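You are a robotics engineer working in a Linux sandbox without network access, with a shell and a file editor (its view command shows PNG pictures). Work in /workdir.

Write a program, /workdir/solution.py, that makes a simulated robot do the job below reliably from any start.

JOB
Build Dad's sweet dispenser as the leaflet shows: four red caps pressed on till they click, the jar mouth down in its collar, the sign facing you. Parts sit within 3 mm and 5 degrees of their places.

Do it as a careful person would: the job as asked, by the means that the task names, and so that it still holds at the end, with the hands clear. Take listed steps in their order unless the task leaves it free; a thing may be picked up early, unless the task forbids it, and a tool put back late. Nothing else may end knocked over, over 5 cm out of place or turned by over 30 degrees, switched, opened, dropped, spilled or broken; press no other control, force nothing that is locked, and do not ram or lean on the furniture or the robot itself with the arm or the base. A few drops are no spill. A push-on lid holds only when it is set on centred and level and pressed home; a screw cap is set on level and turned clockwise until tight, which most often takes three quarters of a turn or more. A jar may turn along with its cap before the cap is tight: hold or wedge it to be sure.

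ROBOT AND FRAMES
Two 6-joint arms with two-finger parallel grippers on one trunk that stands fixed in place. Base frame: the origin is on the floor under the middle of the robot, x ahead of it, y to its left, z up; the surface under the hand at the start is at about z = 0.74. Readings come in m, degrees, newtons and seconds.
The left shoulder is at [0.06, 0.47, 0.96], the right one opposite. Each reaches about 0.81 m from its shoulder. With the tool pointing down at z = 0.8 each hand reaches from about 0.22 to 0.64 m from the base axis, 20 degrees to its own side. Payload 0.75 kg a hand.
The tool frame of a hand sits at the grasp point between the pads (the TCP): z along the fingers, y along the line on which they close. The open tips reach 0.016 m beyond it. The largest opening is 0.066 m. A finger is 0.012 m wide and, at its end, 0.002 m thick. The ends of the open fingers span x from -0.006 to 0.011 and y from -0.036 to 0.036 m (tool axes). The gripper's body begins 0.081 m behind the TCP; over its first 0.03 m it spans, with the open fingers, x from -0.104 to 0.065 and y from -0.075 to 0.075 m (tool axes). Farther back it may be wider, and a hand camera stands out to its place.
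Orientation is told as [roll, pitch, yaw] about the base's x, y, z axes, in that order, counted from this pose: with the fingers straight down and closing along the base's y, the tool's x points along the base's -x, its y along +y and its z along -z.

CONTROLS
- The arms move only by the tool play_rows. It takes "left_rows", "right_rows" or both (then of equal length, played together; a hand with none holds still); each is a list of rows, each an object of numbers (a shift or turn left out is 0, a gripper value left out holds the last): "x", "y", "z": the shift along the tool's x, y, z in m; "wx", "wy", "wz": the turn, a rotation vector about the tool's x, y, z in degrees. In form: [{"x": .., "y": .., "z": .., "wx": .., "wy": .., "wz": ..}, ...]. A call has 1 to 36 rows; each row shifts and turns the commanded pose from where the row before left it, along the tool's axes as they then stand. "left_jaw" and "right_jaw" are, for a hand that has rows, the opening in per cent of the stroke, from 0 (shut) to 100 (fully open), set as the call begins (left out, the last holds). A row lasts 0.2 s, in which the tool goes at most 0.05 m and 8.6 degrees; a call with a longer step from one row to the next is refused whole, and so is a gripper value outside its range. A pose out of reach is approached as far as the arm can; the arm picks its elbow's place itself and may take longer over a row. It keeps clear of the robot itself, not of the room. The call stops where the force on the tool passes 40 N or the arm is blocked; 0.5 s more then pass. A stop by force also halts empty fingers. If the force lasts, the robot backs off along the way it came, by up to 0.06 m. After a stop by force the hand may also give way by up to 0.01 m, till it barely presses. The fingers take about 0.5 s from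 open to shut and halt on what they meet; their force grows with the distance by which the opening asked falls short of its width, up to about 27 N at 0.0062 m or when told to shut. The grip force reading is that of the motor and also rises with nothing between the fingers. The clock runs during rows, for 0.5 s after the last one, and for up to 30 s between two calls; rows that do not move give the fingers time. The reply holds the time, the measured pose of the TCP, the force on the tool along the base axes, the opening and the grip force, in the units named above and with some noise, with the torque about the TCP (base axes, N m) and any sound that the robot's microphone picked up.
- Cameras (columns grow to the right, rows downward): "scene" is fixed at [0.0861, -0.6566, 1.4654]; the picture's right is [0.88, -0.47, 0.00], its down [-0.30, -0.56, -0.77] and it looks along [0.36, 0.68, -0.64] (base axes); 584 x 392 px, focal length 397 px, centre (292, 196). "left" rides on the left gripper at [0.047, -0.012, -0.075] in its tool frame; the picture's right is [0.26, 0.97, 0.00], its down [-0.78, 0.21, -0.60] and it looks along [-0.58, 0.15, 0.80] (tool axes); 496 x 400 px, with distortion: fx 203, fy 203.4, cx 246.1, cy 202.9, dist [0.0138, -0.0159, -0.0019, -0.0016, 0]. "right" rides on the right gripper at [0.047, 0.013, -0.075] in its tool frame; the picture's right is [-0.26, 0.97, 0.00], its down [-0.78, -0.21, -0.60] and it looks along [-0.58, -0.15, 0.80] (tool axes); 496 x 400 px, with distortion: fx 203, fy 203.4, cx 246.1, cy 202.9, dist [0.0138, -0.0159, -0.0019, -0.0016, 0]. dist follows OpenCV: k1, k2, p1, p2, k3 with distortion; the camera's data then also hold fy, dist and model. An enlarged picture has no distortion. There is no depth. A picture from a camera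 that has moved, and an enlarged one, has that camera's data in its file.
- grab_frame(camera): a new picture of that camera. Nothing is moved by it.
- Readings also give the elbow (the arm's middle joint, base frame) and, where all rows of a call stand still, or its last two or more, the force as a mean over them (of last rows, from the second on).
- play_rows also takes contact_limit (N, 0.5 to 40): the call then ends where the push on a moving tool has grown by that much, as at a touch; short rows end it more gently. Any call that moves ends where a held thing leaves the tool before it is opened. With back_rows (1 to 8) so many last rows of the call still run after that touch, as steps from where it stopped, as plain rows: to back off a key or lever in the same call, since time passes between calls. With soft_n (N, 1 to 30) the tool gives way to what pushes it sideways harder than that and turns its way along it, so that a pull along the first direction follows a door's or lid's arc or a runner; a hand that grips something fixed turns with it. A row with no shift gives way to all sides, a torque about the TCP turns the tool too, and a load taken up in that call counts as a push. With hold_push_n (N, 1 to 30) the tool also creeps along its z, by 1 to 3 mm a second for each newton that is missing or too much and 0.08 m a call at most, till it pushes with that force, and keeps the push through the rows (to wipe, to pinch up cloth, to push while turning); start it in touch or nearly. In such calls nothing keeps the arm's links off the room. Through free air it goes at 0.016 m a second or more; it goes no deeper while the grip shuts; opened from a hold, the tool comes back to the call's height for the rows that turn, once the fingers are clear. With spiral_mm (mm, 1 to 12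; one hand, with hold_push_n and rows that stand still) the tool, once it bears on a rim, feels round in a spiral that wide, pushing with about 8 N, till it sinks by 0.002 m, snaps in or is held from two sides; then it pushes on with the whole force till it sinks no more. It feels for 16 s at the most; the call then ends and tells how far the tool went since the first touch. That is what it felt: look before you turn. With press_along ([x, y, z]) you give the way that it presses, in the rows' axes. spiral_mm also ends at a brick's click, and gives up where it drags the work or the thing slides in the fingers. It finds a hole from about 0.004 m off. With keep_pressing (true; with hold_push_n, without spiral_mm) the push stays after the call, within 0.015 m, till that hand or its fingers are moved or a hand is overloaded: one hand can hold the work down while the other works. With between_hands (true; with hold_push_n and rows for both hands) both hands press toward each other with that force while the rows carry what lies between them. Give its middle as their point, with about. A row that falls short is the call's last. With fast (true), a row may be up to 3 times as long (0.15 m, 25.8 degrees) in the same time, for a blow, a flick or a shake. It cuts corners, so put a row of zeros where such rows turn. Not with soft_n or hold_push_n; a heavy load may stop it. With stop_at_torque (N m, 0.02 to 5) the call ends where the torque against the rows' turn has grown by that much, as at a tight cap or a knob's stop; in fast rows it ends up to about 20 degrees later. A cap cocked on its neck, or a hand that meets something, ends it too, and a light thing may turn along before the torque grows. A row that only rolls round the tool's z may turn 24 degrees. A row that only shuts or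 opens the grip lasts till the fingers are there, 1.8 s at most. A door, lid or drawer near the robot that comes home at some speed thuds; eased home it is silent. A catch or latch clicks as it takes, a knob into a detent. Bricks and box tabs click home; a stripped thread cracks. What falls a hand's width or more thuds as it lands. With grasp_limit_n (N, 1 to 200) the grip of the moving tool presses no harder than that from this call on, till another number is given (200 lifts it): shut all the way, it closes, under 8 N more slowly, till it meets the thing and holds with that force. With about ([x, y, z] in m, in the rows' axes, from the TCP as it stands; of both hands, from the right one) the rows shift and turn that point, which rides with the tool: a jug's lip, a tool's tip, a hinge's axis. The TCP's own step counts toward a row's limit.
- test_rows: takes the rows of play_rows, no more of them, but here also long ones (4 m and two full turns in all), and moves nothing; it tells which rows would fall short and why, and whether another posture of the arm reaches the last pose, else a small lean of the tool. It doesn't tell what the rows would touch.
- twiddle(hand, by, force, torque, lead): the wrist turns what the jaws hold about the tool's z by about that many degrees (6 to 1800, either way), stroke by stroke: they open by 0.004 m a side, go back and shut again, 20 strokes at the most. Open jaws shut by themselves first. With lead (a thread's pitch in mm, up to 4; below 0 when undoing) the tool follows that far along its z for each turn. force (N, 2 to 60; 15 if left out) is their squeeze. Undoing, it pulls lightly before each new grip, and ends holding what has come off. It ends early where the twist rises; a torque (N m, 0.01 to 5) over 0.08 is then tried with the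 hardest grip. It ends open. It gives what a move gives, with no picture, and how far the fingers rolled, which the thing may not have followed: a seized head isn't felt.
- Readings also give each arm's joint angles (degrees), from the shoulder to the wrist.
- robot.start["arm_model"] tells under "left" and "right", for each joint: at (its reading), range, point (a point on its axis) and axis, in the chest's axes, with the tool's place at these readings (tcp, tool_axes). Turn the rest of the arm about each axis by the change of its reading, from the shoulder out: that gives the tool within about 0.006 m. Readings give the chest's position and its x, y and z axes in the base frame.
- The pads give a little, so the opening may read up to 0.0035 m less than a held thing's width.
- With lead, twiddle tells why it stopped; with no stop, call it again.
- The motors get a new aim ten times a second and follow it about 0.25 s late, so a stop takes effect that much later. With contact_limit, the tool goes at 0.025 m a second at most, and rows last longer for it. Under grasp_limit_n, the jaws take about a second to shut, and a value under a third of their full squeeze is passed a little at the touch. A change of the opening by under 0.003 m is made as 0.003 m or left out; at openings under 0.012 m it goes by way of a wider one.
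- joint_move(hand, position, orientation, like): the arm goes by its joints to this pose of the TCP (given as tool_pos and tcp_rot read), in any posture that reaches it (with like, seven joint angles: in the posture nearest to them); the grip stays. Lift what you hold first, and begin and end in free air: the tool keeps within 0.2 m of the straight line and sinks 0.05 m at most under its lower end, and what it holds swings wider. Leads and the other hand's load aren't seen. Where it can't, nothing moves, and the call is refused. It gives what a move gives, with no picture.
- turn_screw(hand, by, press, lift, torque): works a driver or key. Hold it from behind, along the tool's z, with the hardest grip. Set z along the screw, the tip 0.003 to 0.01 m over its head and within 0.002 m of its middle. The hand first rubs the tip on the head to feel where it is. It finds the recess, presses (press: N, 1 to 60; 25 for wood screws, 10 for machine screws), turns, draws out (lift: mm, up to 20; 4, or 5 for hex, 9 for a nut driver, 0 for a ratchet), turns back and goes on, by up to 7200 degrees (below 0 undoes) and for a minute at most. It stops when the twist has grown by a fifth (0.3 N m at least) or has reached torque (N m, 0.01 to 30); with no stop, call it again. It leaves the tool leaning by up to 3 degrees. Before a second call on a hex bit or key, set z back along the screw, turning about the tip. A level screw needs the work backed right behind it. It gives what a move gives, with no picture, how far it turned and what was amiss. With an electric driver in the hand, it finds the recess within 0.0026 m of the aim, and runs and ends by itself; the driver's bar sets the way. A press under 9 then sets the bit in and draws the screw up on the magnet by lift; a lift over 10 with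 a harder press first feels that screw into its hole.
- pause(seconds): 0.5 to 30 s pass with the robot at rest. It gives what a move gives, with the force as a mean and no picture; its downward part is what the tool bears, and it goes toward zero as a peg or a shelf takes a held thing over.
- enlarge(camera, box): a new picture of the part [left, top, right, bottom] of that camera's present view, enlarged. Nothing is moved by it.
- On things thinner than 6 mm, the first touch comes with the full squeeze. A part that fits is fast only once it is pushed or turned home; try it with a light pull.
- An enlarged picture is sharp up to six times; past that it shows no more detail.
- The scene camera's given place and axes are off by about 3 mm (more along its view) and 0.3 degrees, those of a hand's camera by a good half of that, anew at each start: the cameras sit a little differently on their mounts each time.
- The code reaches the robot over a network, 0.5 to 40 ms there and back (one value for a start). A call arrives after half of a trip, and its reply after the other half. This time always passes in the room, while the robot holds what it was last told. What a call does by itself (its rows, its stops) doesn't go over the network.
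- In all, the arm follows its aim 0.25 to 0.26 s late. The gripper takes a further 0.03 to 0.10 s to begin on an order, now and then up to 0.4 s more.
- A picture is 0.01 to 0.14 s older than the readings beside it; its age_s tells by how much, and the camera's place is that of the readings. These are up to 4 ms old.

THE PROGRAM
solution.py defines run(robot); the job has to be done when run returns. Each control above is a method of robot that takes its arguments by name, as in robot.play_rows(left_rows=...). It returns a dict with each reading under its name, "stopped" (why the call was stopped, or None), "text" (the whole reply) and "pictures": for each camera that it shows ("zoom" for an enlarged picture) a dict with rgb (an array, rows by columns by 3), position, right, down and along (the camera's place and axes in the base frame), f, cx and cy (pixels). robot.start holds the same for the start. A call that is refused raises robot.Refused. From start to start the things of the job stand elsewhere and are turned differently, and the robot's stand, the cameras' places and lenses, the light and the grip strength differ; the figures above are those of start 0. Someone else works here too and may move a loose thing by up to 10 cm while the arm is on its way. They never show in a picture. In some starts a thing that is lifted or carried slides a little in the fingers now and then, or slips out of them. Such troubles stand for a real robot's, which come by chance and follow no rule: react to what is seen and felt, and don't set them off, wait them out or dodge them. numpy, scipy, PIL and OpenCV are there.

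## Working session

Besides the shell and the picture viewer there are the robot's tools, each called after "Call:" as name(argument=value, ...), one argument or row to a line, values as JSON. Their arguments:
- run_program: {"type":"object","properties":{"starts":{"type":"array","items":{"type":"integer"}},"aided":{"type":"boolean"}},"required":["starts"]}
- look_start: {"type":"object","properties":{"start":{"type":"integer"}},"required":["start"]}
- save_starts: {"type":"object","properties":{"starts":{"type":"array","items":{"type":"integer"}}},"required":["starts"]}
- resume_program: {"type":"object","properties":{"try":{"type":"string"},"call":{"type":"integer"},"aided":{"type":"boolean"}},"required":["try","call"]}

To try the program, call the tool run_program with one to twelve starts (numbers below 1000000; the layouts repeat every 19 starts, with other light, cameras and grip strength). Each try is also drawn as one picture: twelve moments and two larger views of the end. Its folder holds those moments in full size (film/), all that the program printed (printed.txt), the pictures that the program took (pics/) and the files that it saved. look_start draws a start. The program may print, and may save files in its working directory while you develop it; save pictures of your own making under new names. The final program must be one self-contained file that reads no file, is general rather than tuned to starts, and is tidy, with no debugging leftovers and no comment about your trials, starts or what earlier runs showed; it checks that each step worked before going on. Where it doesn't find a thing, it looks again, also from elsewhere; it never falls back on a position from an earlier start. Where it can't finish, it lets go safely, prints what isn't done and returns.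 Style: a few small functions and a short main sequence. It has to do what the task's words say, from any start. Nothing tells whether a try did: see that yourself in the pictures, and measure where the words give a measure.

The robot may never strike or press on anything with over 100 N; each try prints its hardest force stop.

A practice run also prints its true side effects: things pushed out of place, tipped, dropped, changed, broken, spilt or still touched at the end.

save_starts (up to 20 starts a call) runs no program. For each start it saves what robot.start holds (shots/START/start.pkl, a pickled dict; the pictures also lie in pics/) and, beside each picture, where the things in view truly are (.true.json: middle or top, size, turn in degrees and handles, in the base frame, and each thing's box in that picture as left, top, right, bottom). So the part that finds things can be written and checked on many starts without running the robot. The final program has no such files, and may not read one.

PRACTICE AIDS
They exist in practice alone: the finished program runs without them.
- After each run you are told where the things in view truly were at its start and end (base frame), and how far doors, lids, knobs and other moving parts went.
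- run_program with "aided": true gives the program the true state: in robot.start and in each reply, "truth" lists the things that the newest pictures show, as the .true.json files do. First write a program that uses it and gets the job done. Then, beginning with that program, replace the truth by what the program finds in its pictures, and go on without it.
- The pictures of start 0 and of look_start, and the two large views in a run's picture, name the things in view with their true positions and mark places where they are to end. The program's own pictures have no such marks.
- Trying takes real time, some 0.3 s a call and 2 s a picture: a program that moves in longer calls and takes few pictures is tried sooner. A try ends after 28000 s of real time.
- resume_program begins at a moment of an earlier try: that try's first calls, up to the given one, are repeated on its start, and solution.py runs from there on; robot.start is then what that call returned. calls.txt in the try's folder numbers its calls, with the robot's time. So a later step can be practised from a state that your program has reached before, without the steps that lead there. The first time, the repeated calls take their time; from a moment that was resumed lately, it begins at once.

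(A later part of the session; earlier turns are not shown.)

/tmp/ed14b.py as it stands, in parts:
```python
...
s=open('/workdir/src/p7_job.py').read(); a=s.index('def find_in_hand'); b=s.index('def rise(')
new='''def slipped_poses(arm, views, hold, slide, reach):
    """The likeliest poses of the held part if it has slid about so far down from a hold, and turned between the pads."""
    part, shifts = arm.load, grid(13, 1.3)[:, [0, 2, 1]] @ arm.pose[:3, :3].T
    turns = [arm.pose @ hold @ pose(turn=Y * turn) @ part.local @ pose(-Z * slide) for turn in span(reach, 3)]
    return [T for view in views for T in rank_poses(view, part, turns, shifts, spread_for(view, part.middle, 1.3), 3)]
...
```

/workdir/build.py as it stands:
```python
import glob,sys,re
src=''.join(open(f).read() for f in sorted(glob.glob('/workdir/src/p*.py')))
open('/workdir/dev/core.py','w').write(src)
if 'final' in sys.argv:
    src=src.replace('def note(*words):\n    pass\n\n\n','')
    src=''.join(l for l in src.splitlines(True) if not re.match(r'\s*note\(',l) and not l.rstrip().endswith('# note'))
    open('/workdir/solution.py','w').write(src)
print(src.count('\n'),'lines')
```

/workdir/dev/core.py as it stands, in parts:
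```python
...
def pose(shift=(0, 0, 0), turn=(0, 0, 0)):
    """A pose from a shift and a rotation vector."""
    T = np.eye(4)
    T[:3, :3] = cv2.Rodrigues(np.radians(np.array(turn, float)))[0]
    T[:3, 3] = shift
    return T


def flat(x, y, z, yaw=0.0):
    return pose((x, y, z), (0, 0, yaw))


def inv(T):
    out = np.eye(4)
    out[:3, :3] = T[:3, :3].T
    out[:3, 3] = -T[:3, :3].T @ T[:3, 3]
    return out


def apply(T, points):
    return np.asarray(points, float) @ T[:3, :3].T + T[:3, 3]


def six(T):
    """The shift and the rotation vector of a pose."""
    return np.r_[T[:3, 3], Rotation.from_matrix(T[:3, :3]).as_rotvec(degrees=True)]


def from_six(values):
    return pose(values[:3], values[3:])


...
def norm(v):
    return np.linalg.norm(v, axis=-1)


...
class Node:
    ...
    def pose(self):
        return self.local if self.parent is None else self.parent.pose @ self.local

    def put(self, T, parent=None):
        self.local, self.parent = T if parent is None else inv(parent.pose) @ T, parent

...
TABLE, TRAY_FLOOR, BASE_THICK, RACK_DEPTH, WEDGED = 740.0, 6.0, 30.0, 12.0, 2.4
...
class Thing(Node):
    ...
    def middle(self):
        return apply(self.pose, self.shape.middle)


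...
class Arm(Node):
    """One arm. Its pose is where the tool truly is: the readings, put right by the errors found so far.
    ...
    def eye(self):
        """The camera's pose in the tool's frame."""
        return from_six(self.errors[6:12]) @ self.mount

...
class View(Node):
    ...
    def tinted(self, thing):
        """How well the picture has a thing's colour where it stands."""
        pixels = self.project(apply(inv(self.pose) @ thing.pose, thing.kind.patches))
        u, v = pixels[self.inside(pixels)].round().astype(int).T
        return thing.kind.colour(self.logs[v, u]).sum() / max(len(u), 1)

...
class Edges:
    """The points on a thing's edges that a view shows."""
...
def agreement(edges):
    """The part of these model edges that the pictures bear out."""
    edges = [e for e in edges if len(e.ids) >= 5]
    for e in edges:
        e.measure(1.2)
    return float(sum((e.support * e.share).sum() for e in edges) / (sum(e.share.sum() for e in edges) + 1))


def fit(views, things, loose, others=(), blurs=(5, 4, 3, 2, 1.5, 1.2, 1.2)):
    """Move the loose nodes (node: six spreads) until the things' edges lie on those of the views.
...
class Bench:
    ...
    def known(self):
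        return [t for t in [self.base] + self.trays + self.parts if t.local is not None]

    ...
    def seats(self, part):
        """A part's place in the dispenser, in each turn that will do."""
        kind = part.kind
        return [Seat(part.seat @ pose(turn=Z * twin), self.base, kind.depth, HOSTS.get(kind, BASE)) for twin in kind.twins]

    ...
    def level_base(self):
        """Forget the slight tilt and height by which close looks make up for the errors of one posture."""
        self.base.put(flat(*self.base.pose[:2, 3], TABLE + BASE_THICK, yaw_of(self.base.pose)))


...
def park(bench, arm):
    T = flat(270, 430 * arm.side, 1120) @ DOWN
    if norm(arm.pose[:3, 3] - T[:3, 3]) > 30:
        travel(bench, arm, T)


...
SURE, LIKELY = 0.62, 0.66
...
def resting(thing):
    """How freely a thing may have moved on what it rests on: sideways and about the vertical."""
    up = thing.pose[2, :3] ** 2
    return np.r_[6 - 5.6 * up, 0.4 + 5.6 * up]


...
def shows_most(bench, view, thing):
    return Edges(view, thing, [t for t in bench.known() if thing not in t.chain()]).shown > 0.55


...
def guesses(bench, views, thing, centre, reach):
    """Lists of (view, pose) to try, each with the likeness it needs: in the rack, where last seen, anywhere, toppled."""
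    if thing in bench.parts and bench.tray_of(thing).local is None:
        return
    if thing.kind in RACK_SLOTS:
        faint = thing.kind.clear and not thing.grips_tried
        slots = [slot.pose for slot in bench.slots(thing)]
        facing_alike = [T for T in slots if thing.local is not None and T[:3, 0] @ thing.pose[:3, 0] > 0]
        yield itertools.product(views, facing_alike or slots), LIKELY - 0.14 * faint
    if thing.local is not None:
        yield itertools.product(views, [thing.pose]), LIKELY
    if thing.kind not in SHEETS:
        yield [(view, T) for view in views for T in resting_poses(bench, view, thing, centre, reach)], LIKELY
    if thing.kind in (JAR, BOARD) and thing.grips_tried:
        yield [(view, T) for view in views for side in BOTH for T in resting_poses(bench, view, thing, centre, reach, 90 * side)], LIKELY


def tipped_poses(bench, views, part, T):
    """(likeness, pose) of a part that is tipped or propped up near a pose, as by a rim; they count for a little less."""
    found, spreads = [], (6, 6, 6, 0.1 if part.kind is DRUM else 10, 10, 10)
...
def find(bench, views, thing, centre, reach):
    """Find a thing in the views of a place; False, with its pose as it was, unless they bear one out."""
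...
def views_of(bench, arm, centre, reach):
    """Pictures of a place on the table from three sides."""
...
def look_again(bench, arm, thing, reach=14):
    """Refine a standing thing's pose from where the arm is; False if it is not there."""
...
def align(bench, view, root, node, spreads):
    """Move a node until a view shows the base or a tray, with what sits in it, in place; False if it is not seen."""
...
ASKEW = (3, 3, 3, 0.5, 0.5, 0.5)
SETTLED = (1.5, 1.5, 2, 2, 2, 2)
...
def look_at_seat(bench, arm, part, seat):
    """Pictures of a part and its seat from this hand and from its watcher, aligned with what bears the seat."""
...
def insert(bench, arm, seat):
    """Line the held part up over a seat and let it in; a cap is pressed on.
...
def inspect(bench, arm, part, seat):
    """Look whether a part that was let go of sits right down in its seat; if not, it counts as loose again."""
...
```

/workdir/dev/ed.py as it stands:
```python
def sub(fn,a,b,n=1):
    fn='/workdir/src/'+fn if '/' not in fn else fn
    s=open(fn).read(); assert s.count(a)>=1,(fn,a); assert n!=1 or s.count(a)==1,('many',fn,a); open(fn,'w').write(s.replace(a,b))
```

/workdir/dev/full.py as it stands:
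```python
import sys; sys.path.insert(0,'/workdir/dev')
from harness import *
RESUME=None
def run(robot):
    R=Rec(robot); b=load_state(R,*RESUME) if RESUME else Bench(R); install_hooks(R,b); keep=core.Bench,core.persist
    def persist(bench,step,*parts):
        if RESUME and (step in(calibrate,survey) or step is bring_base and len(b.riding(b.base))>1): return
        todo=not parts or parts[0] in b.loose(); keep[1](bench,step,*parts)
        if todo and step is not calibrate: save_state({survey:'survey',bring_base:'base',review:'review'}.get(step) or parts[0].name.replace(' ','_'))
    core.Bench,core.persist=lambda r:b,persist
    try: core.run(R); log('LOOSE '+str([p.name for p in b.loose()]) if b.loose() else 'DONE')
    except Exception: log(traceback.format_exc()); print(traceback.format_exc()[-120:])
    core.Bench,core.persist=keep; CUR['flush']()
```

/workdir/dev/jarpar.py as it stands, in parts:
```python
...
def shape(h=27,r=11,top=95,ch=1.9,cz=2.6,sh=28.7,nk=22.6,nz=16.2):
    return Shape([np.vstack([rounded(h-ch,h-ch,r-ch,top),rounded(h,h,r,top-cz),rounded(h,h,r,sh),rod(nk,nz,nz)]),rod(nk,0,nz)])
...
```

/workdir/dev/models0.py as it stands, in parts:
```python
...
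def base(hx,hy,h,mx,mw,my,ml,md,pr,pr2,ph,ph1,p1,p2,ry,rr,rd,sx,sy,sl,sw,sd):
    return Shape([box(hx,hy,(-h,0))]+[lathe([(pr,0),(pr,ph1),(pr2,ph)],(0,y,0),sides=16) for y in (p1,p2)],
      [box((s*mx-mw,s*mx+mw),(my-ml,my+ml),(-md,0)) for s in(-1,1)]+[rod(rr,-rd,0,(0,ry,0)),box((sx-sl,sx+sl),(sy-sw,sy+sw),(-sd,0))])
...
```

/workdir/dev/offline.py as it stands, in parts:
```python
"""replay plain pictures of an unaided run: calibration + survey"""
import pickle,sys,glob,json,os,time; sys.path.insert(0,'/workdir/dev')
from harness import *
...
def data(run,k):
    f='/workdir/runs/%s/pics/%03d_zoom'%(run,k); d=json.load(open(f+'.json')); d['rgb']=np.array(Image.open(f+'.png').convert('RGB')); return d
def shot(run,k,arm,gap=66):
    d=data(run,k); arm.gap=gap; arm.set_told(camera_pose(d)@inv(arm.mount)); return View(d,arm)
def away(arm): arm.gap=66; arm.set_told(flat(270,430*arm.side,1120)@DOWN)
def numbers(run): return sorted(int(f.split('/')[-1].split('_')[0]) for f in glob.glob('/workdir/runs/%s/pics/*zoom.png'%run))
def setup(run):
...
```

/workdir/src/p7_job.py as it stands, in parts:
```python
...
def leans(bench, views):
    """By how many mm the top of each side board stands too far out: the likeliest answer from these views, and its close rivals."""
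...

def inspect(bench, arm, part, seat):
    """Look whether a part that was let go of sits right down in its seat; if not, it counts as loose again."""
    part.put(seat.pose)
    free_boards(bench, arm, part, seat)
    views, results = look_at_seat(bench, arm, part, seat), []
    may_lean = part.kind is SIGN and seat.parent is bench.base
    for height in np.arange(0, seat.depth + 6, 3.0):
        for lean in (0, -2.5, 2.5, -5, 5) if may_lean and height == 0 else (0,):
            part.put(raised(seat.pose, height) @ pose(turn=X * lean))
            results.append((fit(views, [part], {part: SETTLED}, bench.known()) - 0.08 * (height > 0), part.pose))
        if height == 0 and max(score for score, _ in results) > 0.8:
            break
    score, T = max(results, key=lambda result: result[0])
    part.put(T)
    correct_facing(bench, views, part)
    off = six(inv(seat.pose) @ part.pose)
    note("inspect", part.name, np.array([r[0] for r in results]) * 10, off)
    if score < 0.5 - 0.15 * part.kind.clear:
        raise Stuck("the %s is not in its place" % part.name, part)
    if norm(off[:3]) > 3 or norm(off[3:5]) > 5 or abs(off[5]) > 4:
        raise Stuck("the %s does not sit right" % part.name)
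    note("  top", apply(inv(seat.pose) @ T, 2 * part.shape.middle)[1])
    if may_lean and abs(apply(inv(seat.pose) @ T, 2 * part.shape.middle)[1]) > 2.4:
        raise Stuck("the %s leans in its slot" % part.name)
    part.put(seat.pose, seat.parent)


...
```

View /tmp/m.png

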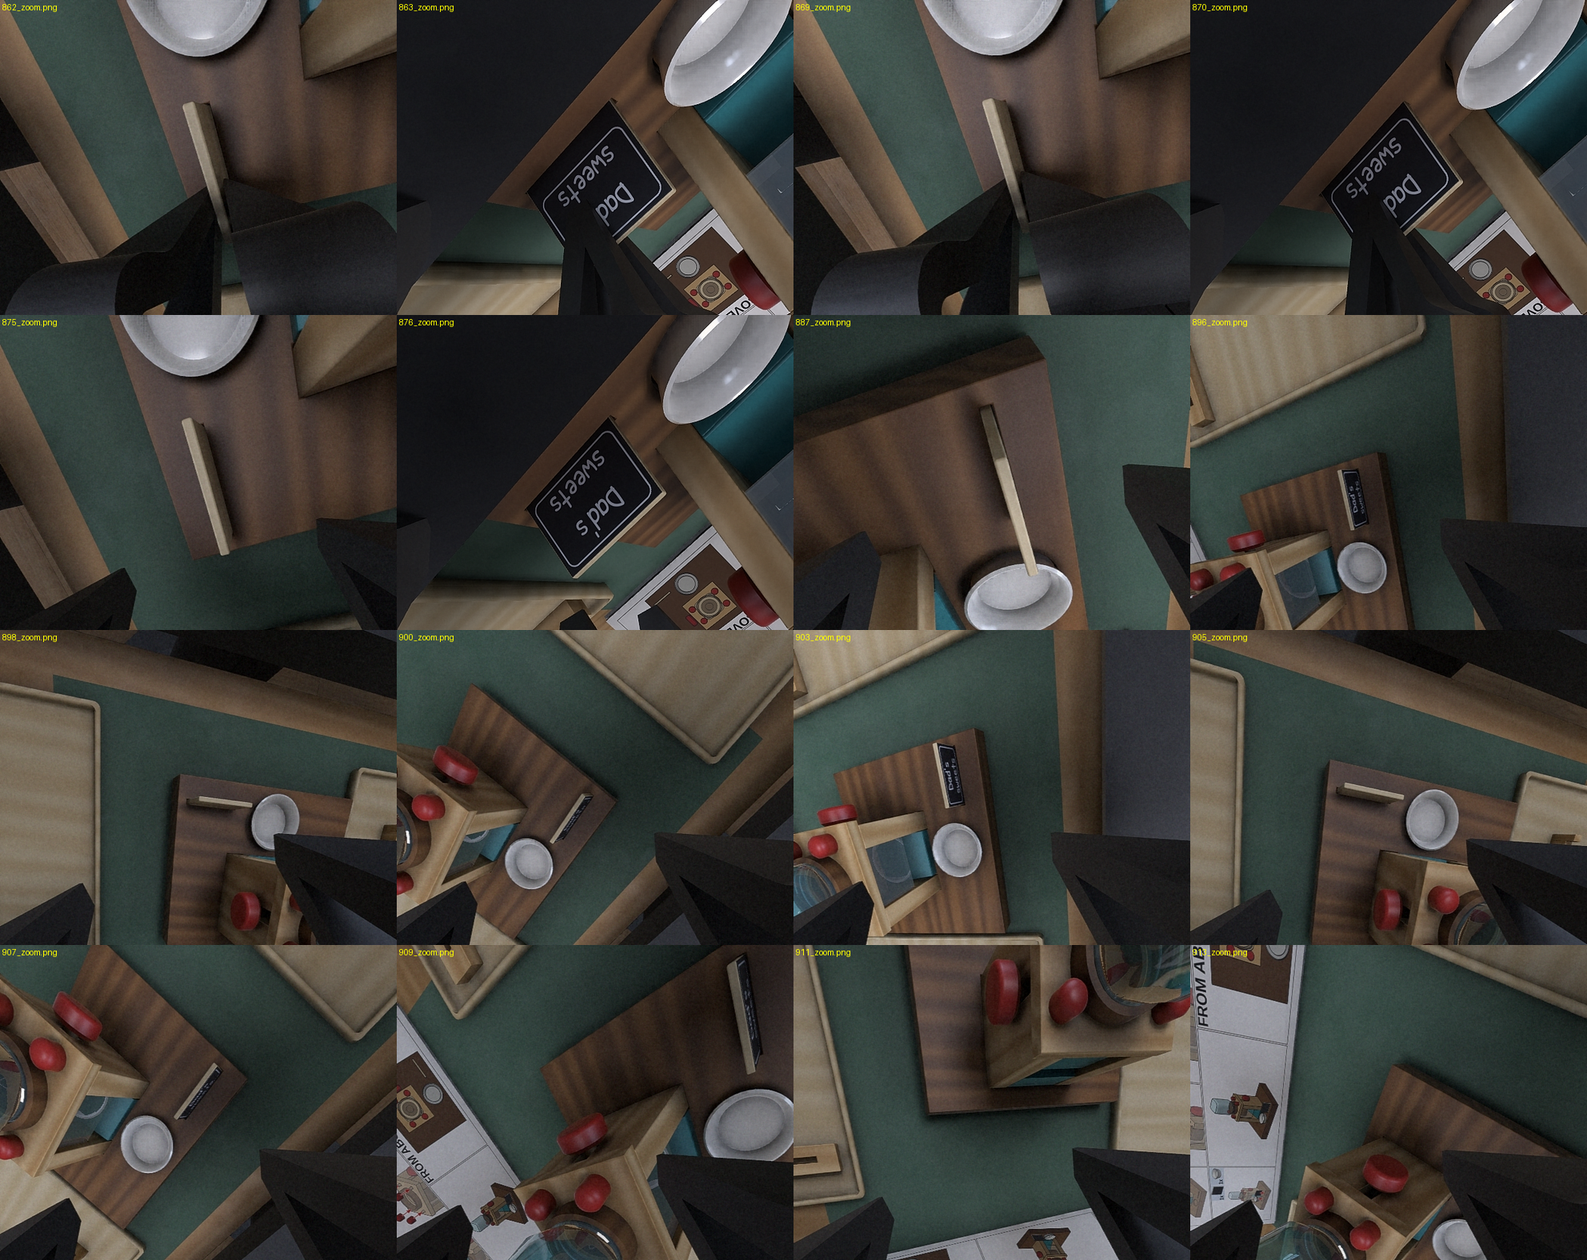

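```bash
cd /workdir && python3 build.py >/dev/null; cat > /tmp/o216.py <<'E'
import sys; sys.path.insert(0,'/workdir/dev')
from offline import *
np.set_printoptions(precision=1,suppress=True,linewidth=200)
run='075_start216'
b,T=setup(run); L,R=b.arms; sign=T['sign']
core.note=lambda *a:print(*a)
d=b.base.pose[:2,3]-[426,-79]
b.base.put(flat(360+d[0],-50+d[1],770,-90))
for p in b.parts[:-1]: s=b.seats(p)[0]; p.put(s.pose,s.parent)
sign.grips_tried=[np.eye(4)]
seat=b.seats(sign)[0]
L.watching=True
def use(a,c,gap):
    shot(run,a,R,gap); shot(run,c,L)
    Arm.picture=lambda s,*x,**k: shot(run,a,R,gap) if s is R else shot(run,c,L)
use(875,876,66)
for i in range(3): look_at_seat(b,R,sign,seat)
try: inspect(b,R,sign,seat)
except Stuck as e: print('STUCK',e)
bad=sign.pose; basepose=b.base.pose
views=look_at_seat(b,R,sign,seat)
for lean in (0,-2.5,2.5,-5,5):
    sign.put(seat.pose@pose(turn=X*lean)); s=fit(views,[sign],{sign:SETTLED},b.known()); print(lean,round(s,2),six(inv(seat.pose)@sign.pose),[round(agreement([Edges(v,sign,b.known())]),2) for v in views])
away(L)
print('many views')
vs=[shot(run,k,R) for k in (875,887,896,898,900,903,905,907,909)]
sign.put(seat.pose)
vs=[v for v in vs if align(b,v,b.base,v,ASKEW) and align(b,v,b.base,v,ASKEW)]
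for lean in (0,-2.5,2.5,-5,5):
    sign.put(seat.pose@pose(turn=X*lean)); s=fit(vs,[sign],{sign:SETTLED},b.known()); print(lean,round(s,2),six(inv(seat.pose)@sign.pose),[round(agreement([Edges(v,sign,b.known())]),2) for v in vs])
sign.put(bad); b.level_base(); print('levelled',six(inv(basepose)@b.base.pose))
Arm.picture=lambda s,*x,**k: shot(run,887,R)
shot(run,887,R); print(look_again(b,R,sign))
sign.put(bad)
vs=[shot(run,k,R) for k in (896,898,900)]
print(find(b,vs,sign,np.r_[sign.middle[:2],TABLE],140))
for P in (bad,seat.pose):
  for v in vs:
    sign.put(P); print(shows_most(b,v,sign), round(fit([v],[sign],{sign:resting(sign)},b.known()),2), six(inv(seat.pose)@sign.pose), v.tinted(sign))
E
time python3 /tmp/o216.py
```

```text
next pic 72
  align [9.] [-0.7  1.3  0.9 -0.2  0.1 -0.5]
  align [7.4 7.4] [ 1.6 -1.1 -0.8 -0.1 -0.2 -0. ]
  align [9.1] [-0.1  0.1  0.2 -0.1  0.1 -0.1]
  align [7.4 7.3] [ 2.2 -0.7 -0.7  0.  -0.3  0. ]
  align [9.1] [-0.1 -0.  -0.  -0.   0.   0. ]
  align [7.4 7.3] [ 2.3 -0.6 -0.7  0.  -0.3  0. ]
  align [9.1] [-0.2 -0.1  0.  -0.   0.1  0.2]
  align [6.5 7.4] [-0.8 -1.6 -3.2 -0.2  0.1  0.5]
inspect sign [8.9 8.9 7.6 9.3 7.8] [ 0.7 -0.5 -1.2 -5.3  1.1 -0. ]
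STUCK the sign does not sit right
  align [9.1] [-0.   0.   0.1  0.  -0.   0.1]
  align [7.  7.4] [-0.8 -1.4 -3.1 -0.2  0.2  0.5]
0 0.89 [ 0.6 -0.5  0.2 -0.9  0.2  0. ] [0.94, 0.84]
-2.5 0.89 [ 0.6 -0.5  0.2 -0.9  0.2  0.1] [0.94, 0.84]
2.5 0.76 [ 0.1  0.2  0.4  4.8 -0.  -0.1] [0.48, 0.93]
-5 0.91 [ 0.7 -0.6 -1.2 -5.3  1.1 -0.1] [0.86, 0.93]
5 0.78 [ 0.1  0.5  0.4  5.2 -0.  -0.1] [0.49, 0.94]
many views
  align [9.1] [ 0.   0.  -0.2 -0.   0.  -0. ]
  align [9.1] [ 0. -0. -0. -0. -0. -0.]
  align [9.3] [ 1.2 -0.3  0.2 -0.1 -0.5 -0.3]
  align [9.3] [ 0.3 -0.1 -0.  -0.  -0.1 -0.1]
  align [9.4] [ 0.7 -0.2  0.2 -0.1 -0.3  0.2]
  align [9.5] [ 0.2 -0.  -0.1 -0.  -0.  -0. ]
  align [9.3] [ 0.1  0.1 -0.1 -0.1 -0.   0.1]
  align [9.3] [ 0.  -0.1 -0.  -0.  -0.   0. ]
  align [9.2] [ 0.6  0.5  0.3  0.1 -0.3  0.1]
  align [9.2] [ 0.2  0.1 -0.   0.  -0.  -0. ]
  align [9.5] [ 0.6 -0.3  0.1 -0.1 -0.3  0.2]
  align [9.4] [ 0.2 -0.  -0.  -0.  -0.   0. ]
  align [9.4] [ 0.5  0.1  0.  -0.1 -0.1  0.1]
  align [9.4] [ 0.1 -0.  -0.  -0.  -0.   0. ]
  align [9.2] [ 0.9  0.2 -0.1  0.  -0.3  0.1]
  align [9.2] [ 0.1  0.  -0.   0.  -0.  -0. ]
  align [9.2] [ 0.7  0.  -0.7 -0.1 -0.3  0.2]
  align [9.2] [ 0.1 -0.1 -0.1 -0.  -0.   0. ]
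0 0.98 [-0.1 -0.5 -1.1 -0.4  0.1 -0.1] [0.96, 0.96, 0.96, 0.94, 0.96, 0.97, 0.94, 0.96, 0.98]
-2.5 0.63 [-0.3 -0.6  4.1 -2.8  1.2  1.7] [0.68, 0.39, 0.63, 0.79, 0.77, 0.66, 0.87, 0.64, 0.48]
2.5 0.98 [ 0.1  0.1 -1.   0.5 -0.2 -0.4] [0.96, 0.97, 0.96, 0.93, 0.95, 0.97, 0.93, 0.96, 0.97]
-5 0.72 [-0.2 -1.6 -0.7 -6.6  0.5 -0.2] [0.86, 0.54, 0.66, 0.84, 0.75, 0.65, 0.84, 0.71, 0.66]
5 0.67 [-0.4  1.4 -1.3  6.9 -0.4 -0.4] [0.51, 0.51, 0.72, 0.52, 0.87, 0.78, 0.51, 0.86, 0.89]
levelled [-0.   0.  -1.1  0.3 -0.3  0.1]
  look sign 7.032711601533971 [-3.2 -4.2 -0.6 -0.1  0.   0.1]
True
  find sign 0.00 False [0.]
  find sign 0.62 [ 299.9 -120.1  760.    -3.5    5.7  -90.4] [0.  6.2 6.1 6.2]
False
True 0.66 [-0.2 -0.6 -0.1 -5.7  1.4  0.5] 0.70692843
True 0.84 [-0.6 -1.5 -0.  -5.9  1.4 -0.1] 0.011687066
True 0.76 [-1.3 -0.7 -0.1 -5.7  1.5  0.4] 0.70927155
True 0.96 [ 0.4 -0.2 -0.   0.   0.   0.1] 0.87948406
True 0.95 [ 0.1 -0.9 -0.  -0.5 -0.   0.2] 0.39344847
True 0.95 [ 0.3 -0.1 -0.  -0.1  0.  -0.2] 0.9178926
real	0m36.673s
user	0m36.363s
sys	0m0.600s
```

```bash
cd /workdir && cat > /tmp/e.py <<'E'
import sys; sys.path.insert(0,'/workdir/dev')
from ed import sub
sub('p5_bench.py' if False else __import__('glob').glob('/workdir/src/p5*.py')[0].split('/')[-1],
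'''in the rack, where last seen, anywhere, toppled."""''','''in the rack, where last seen, anywhere, toppled, in its seat."""''')
p5=__import__('glob').glob('/workdir/src/p5*.py')[0].split('/')[-1]
sub(p5,'''centre, reach, 90 * side)], LIKELY
''','''centre, reach, 90 * side)], LIKELY
    if thing in bench.parts and thing.local is not None:
        close = [seat.pose for seat in bench.seats(thing) if norm(apply(seat.pose, thing.shape.corners) - thing.corners).max() < 12]
        yield itertools.product(views, close[:1]), 0.8
''')
sub('p7_job.py','''def inspect(bench, arm, part, seat):
''','''def look_from_above(bench, arm, part):
    """Pictures of a part on the base from three sides, aligned with the base; together they tell how it leans."""
    park(bench, arm.other)
    return [view for view in views_of(bench, arm, part.pose[:3, 3], 120) if align(bench, view, bench.base, view, ASKEW)]


def inspect(bench, arm, part, seat):
''')
sub('p7_job.py','''seat.parent is bench.base
    for height in np.arange(0, seat.depth''','''seat.parent is bench.base
    if may_lean:
        views += look_from_above(bench, arm, part)
    for height in np.arange(0, seat.depth''')
E
python3 /tmp/e.py && python3 build.py && diff -r src src_bak_075; cat > /tmp/o216b.py <<'E'
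import sys; sys.path.insert(0,'/workdir/dev')
from offline import *
np.set_printoptions(precision=1,suppress=True,linewidth=200)
run='075_start216'
b,T=setup(run); L,R=b.arms; sign=T['sign']
d=b.base.pose[:2,3]-[426,-79]
b.base.put(flat(360+d[0],-50+d[1],770,-90))
for p in b.parts[:-1]: s=b.seats(p)[0]; p.put(s.pose,s.parent)
sign.grips_tried=[np.eye(4)]
seat=b.seats(sign)[0]
L.watching=True
shot(run,875,R); shot(run,876,L)
Arm.picture=lambda s,*x,**k: shot(run,875,R) if s is R else shot(run,876,L)
for i in range(3): look_at_seat(b,R,sign,seat)
core.note=lambda *a:print(*a)
core.park=lambda b,a: away(a)
core.views_of=lambda *a:[shot(run,k,R) for k in (896,898,900)]
try: inspect(b,R,sign,seat); print('accepted', sign.parent is b.base)
except Stuck as e: print('STUCK',e)
b.level_base()
bad=seat.pose@from_six(np.array([.7,-.5,-1.2,-5.3,1.1,0]))
for ks in ((896,898,900),(903,905,907)):
    sign.put(bad); print(find(b,[shot(run,k,R) for k in ks],sign,np.r_[sign.middle[:2],TABLE],140), sign.parent is b.base)
core.note=lambda *a:None
sign.put(seat.pose,seat.parent)
best={}
for k in [k for k in numbers(run) if 896<=k<=960]:
    dd=data(run,k)
    for arm in (R,L):
        away(arm.other)
        try: v=shot(run,k,arm)
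        except Exception: continue
        if align(b,v,b.base,v,ASKEW):
            for p in b.parts:
                e=Edges(v,p,b.known())
                if e.shown>.3: best.setdefault(p.name,[]).append(round(agreement([e]),2))
            break
for n,s in best.items(): print(n,s)
E
python3 /tmp/o216b.py
```

```text
2155 lines
diff -r src/p5_plan.py src_bak_075/p5_plan.py
300c300
<     """Lists of (view, pose) to try, each with the likeness it needs: in the rack, where last seen, anywhere, toppled, in its seat."""
---
>     """Lists of (view, pose) to try, each with the likeness it needs: in the rack, where last seen, anywhere, toppled."""
314,316d313
<     if thing in bench.parts and thing.local is not None:
<         close = [seat.pose for seat in bench.seats(thing) if norm(apply(seat.pose, thing.shape.corners) - thing.corners).max() < 12]
<         yield itertools.product(views, close[:1]), 0.8
diff -r src/p7_job.py src_bak_075/p7_job.py
440,445d439
< def look_from_above(bench, arm, part):
<     """Pictures of a part on the base from three sides, aligned with the base; together they tell how it leans."""
<     park(bench, arm.other)
<     return [view for view in views_of(bench, arm, part.pose[:3, 3], 120) if align(bench, view, bench.base, view, ASKEW)]
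< 
< 
452,453d445
<     if may_lean:
<         views += look_from_above(bench, arm, part)
  align [9.1] [-0.2 -0.1  0.  -0.   0.1  0.2]
  align [6.5 7.4] [-0.8 -1.6 -3.2 -0.2  0.1  0.5]
  align [9.5] [ 0.9 -0.1  0.3 -0.1 -0.4  0.3]
  align [9.3] [-0.  -0.2  0.1 -0.1 -0.   0.2]
  align [9.2] [ 0.8  0.5  0.5  0.1 -0.3  0.2]
inspect sign [9.8 9.7 9.7 8.1 7.6] [ 0.6 -0.3 -1.2 -0.4 -0.1 -0. ]
  top 0.008282589692470532
accepted True
  find sign 0.00 False [0.]
  find sign 0.61 [ 300.2 -119.8  758.9   -3.4    5.1  -90.4] [0.  6.1 6.  6. ]
  find sign 0.92 [ 300.4 -120.9  760.    -0.4    0.4  -90.1] [0.  9.1 9.1 9.2]
True True
  find sign 0.00 False [0.]
  find sign 0.59 [ 301.3 -120.5  758.8   -3.3    5.   -90.4] [0.  5.9 5.9 5.9]
  find sign 0.88 [ 301.2 -121.   760.     0.     0.1  -90.4] [0.  8.7 8.8 8.8]
True True
chute [0.87, 0.84, 0.91, 0.85, 0.96]
right side board [0.96, 0.9, 0.96, 0.94, 0.9, 0.96, 0.9, 0.96]
drum [0.86, 0.85, 0.8, 0.9, 0.82, 0.8, 0.8, 0.77, 0.86]
cap 3 [0.83, 0.88, 0.94, 0.95, 0.92]
cap 4 [0.84, 0.91, 0.93, 0.94, 0.95, 0.94, 0.94]
dish [0.95, 0.95, 0.94, 0.96, 0.94, 0.9, 0.86, 0.94, 0.91, 0.96]
sign [0.96, 0.94, 0.96, 0.96, 0.93, 0.96, 0.98, 0.95]
top plate [0.91, 0.89, 0.88, 0.9, 0.8, 0.85]
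cap 2 [0.87, 0.9]
cap 1 [0.86]
```

```bash
cd /workdir && cat dev/drysol.py res.sh; grep -n "watching" src/*.py
```

```text
# runs solution.py's run() on the fake robot with vision stubbed, to catch crashes before using the simulator
import sys,os; sys.path.insert(0,'/workdir/dev'); sys.path.insert(0,'/workdir'); os.makedirs('/tmp/dry',exist_ok=True); os.chdir('/tmp/dry'); open('log.txt','w'); open('moves.txt','w')
from dry import *
import harness
F=Fake(1); F.r['text']=''; F.w=10
ls=harness.load_state
def load_state(R,fn,start):
    real=R.start; R.start={}; b=ls(R,fn,start); R.start=real
    for a in b.arms:
        h=a.name; F.T[h]=a.shoulder@frames(a.command)[-1]; F.q[h]=a.told_joints; F.M[h]=a.told; F.r[h+'_finger_gap']=a.gap/1000; F.a[h].mount=a.mount
    F.play_rows(); return b
harness.load_state=load_state
g0=core.grasp
def grasp(bench,arm,thing,grip,gap): F.w=grip.width; return g0(bench,arm,thing,grip,gap)
core.grasp=grasp; pr=F.play_rows
def play(**k):
    for h in('left','right'):
        if k.get(h+'_jaw')==0: F.r[h+'_finger_gap']=F.w/1000; del k[h+'_jaw']
    return pr(**k)
F.play_rows=play
import solution
pc=core.press_till_click
def ptc(a,p,m): pc(a,p,m); a.sounds=["snap"]*(m>10)
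core.press_till_click=ptc
bf=core.best_fit; core.best_fit=lambda v,t,*a,**k:(t.put(flat(553,0,770,-90)) if t.kind is BASE and t.local is None else 0,.9)[1]
core.agreement=lambda e:.9
core.fit=lambda views,things,loose,others=(),*a,**k:.9
solution.run(F); os.system('tail -12 log.txt')
#!/bin/bash
# res.sh RUNDIR TAG : make solution.py resume from that state; prints the call number
S=${1##*start}; sed "s#^RESUME=None#RESUME=(\"/workdir/runs/$1/state_$2.pkl\",$S)#" dev/full.py > solution.py; grep "== state $2 " runs/$1/log.txt
src/p3_arm.py:106:        self.watching, self.creeping, self.sounds = False, False, []
src/p3_arm.py:197:        self.watching, self.creeping, held = False, False, self.holds
src/p7_job.py:116:            stale = watcher.watching and angle(foot - eye, foot - (watcher.pose @ watcher.eye)[:3, 3]) < 30
src/p7_job.py:121:            watcher.watching = True
src/p7_job.py:128:    own, *others = [hand.picture(np.vstack([part.corners, around]), 1.25) for hand in (arm, arm.other) if hand is arm or hand.watching]
```

```bash
cd /workdir && ./res.sh 059_start166 dish && time python3 dev/drysol.py 2>&1 | tail -20; grep -n "inspect sign\|align" /tmp/dry/log.txt | tail -14; python3 build.py final && python3 dev/lint.py && cp solution.py solution_076.py && rm -rf src_bak_076 && cp -r src src_bak_076 && diff solution_075.py solution.py
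```

```text
== state dish call 958 time 1811.8 1783.5 cpu 137
#1017 review acrylic pane [] [1.2 1.3 1.2 1.3]
#1017 review back panel [] [0. 0. 0. 0.]
#1017 review top plate [9. 9. 9. 9.] [8.8 8.2 8.8 8.3]
#1017 review cap 1 [9. 9. 9. 9.] [10.   8.8  6.   7.2]
#1017 review cap 2 [9. 9. 9. 9.] [10.  10.   8.7 10. ]
#1017 review cap 3 [9. 9. 9. 9.] [ 6.   7.5 10.   8.8]
#1017 review cap 4 [9. 9. 9. 9.] [ 8.9 10.  10.  10. ]
#1017 review jar [9. 9. 9. 9.] [8.9 7.8 8.9 7.7]
#1017 review dish [9. 9. 9. 9.] [10. 10. 10. 10.]
#1017 review sign [9. 9. 9. 9.] [7.6 7.6 7.9 6.9]
== state review call 1017 time 0.0 0.0 cpu 4
DONE
The dispenser is built.
28:#988   align [9.] [0. 0. 0. 0. 0. 0.]
29:#988   align [9.] [0. 0. 0. 0. 0. 0.]
37:#994   align [9.] [0. 0. 0. 0. 0. 0.]
38:#994   align [9.] [0. 0. 0. 0. 0. 0.]
41:#1000   align [9.] [0. 0. 0. 0. 0. 0.]
42:#1000   align [9.] [0. 0. 0. 0. 0. 0.]
43:#1007   align [9.] [0. 0. 0. 0. 0. 0.]
44:#1007   align [9.] [0. 0. 0. 0. 0. 0.]
45:#1007   align [9.] [0. 0. 0. 0. 0. 0.]
46:#1007 inspect sign [9. 9. 9. 9. 9.] [0. 0. 0. 0. 0. 0.]
49:#1010   align [9.] [0. 0. 0. 0. 0. 0.]
50:#1012   align [9.] [0. 0. 0. 0. 0. 0.]
51:#1015   align [9.] [0. 0. 0. 0. 0. 0.]
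52:#1017   align [9.] [0. 0. 0. 0. 0. 0.]
2128 lines
202 functions, longest [(33, 'insert'), (28, 'plan_move'), (28, 'drag'), (26, 'fit'), (25, 'inspect')] max width 143
1117c1117
<     """Lists of (view, pose) to try, each with the likeness it needs: in the rack, where last seen, anywhere, toppled."""
---
>     """Lists of (view, pose) to try, each with the likeness it needs: in the rack, where last seen, anywhere, toppled, in its seat."""
1130a1131,1133
>     if thing in bench.parts and thing.local is not None:
>         close = [seat.pose for seat in bench.seats(thing) if norm(apply(seat.pose, thing.shape.corners) - thing.corners).max() < 12]
>         yield itertools.product(views, close[:1]), 0.8
1902a1906,1911
> def look_from_above(bench, arm, part):
>     """Pictures of a part on the base from three sides, aligned with the base; together they tell how it leans."""
>     park(bench, arm.other)
>     return [view for view in views_of(bench, arm, part.pose[:3, 3], 120) if align(bench, view, bench.base, view, ASKEW)]
> 
> 
1908a1918,1919
>     if may_lean:
>         views += look_from_above(bench, arm, part)
real	0m4.018s
user	0m4.230s
sys	0m0.158s
```

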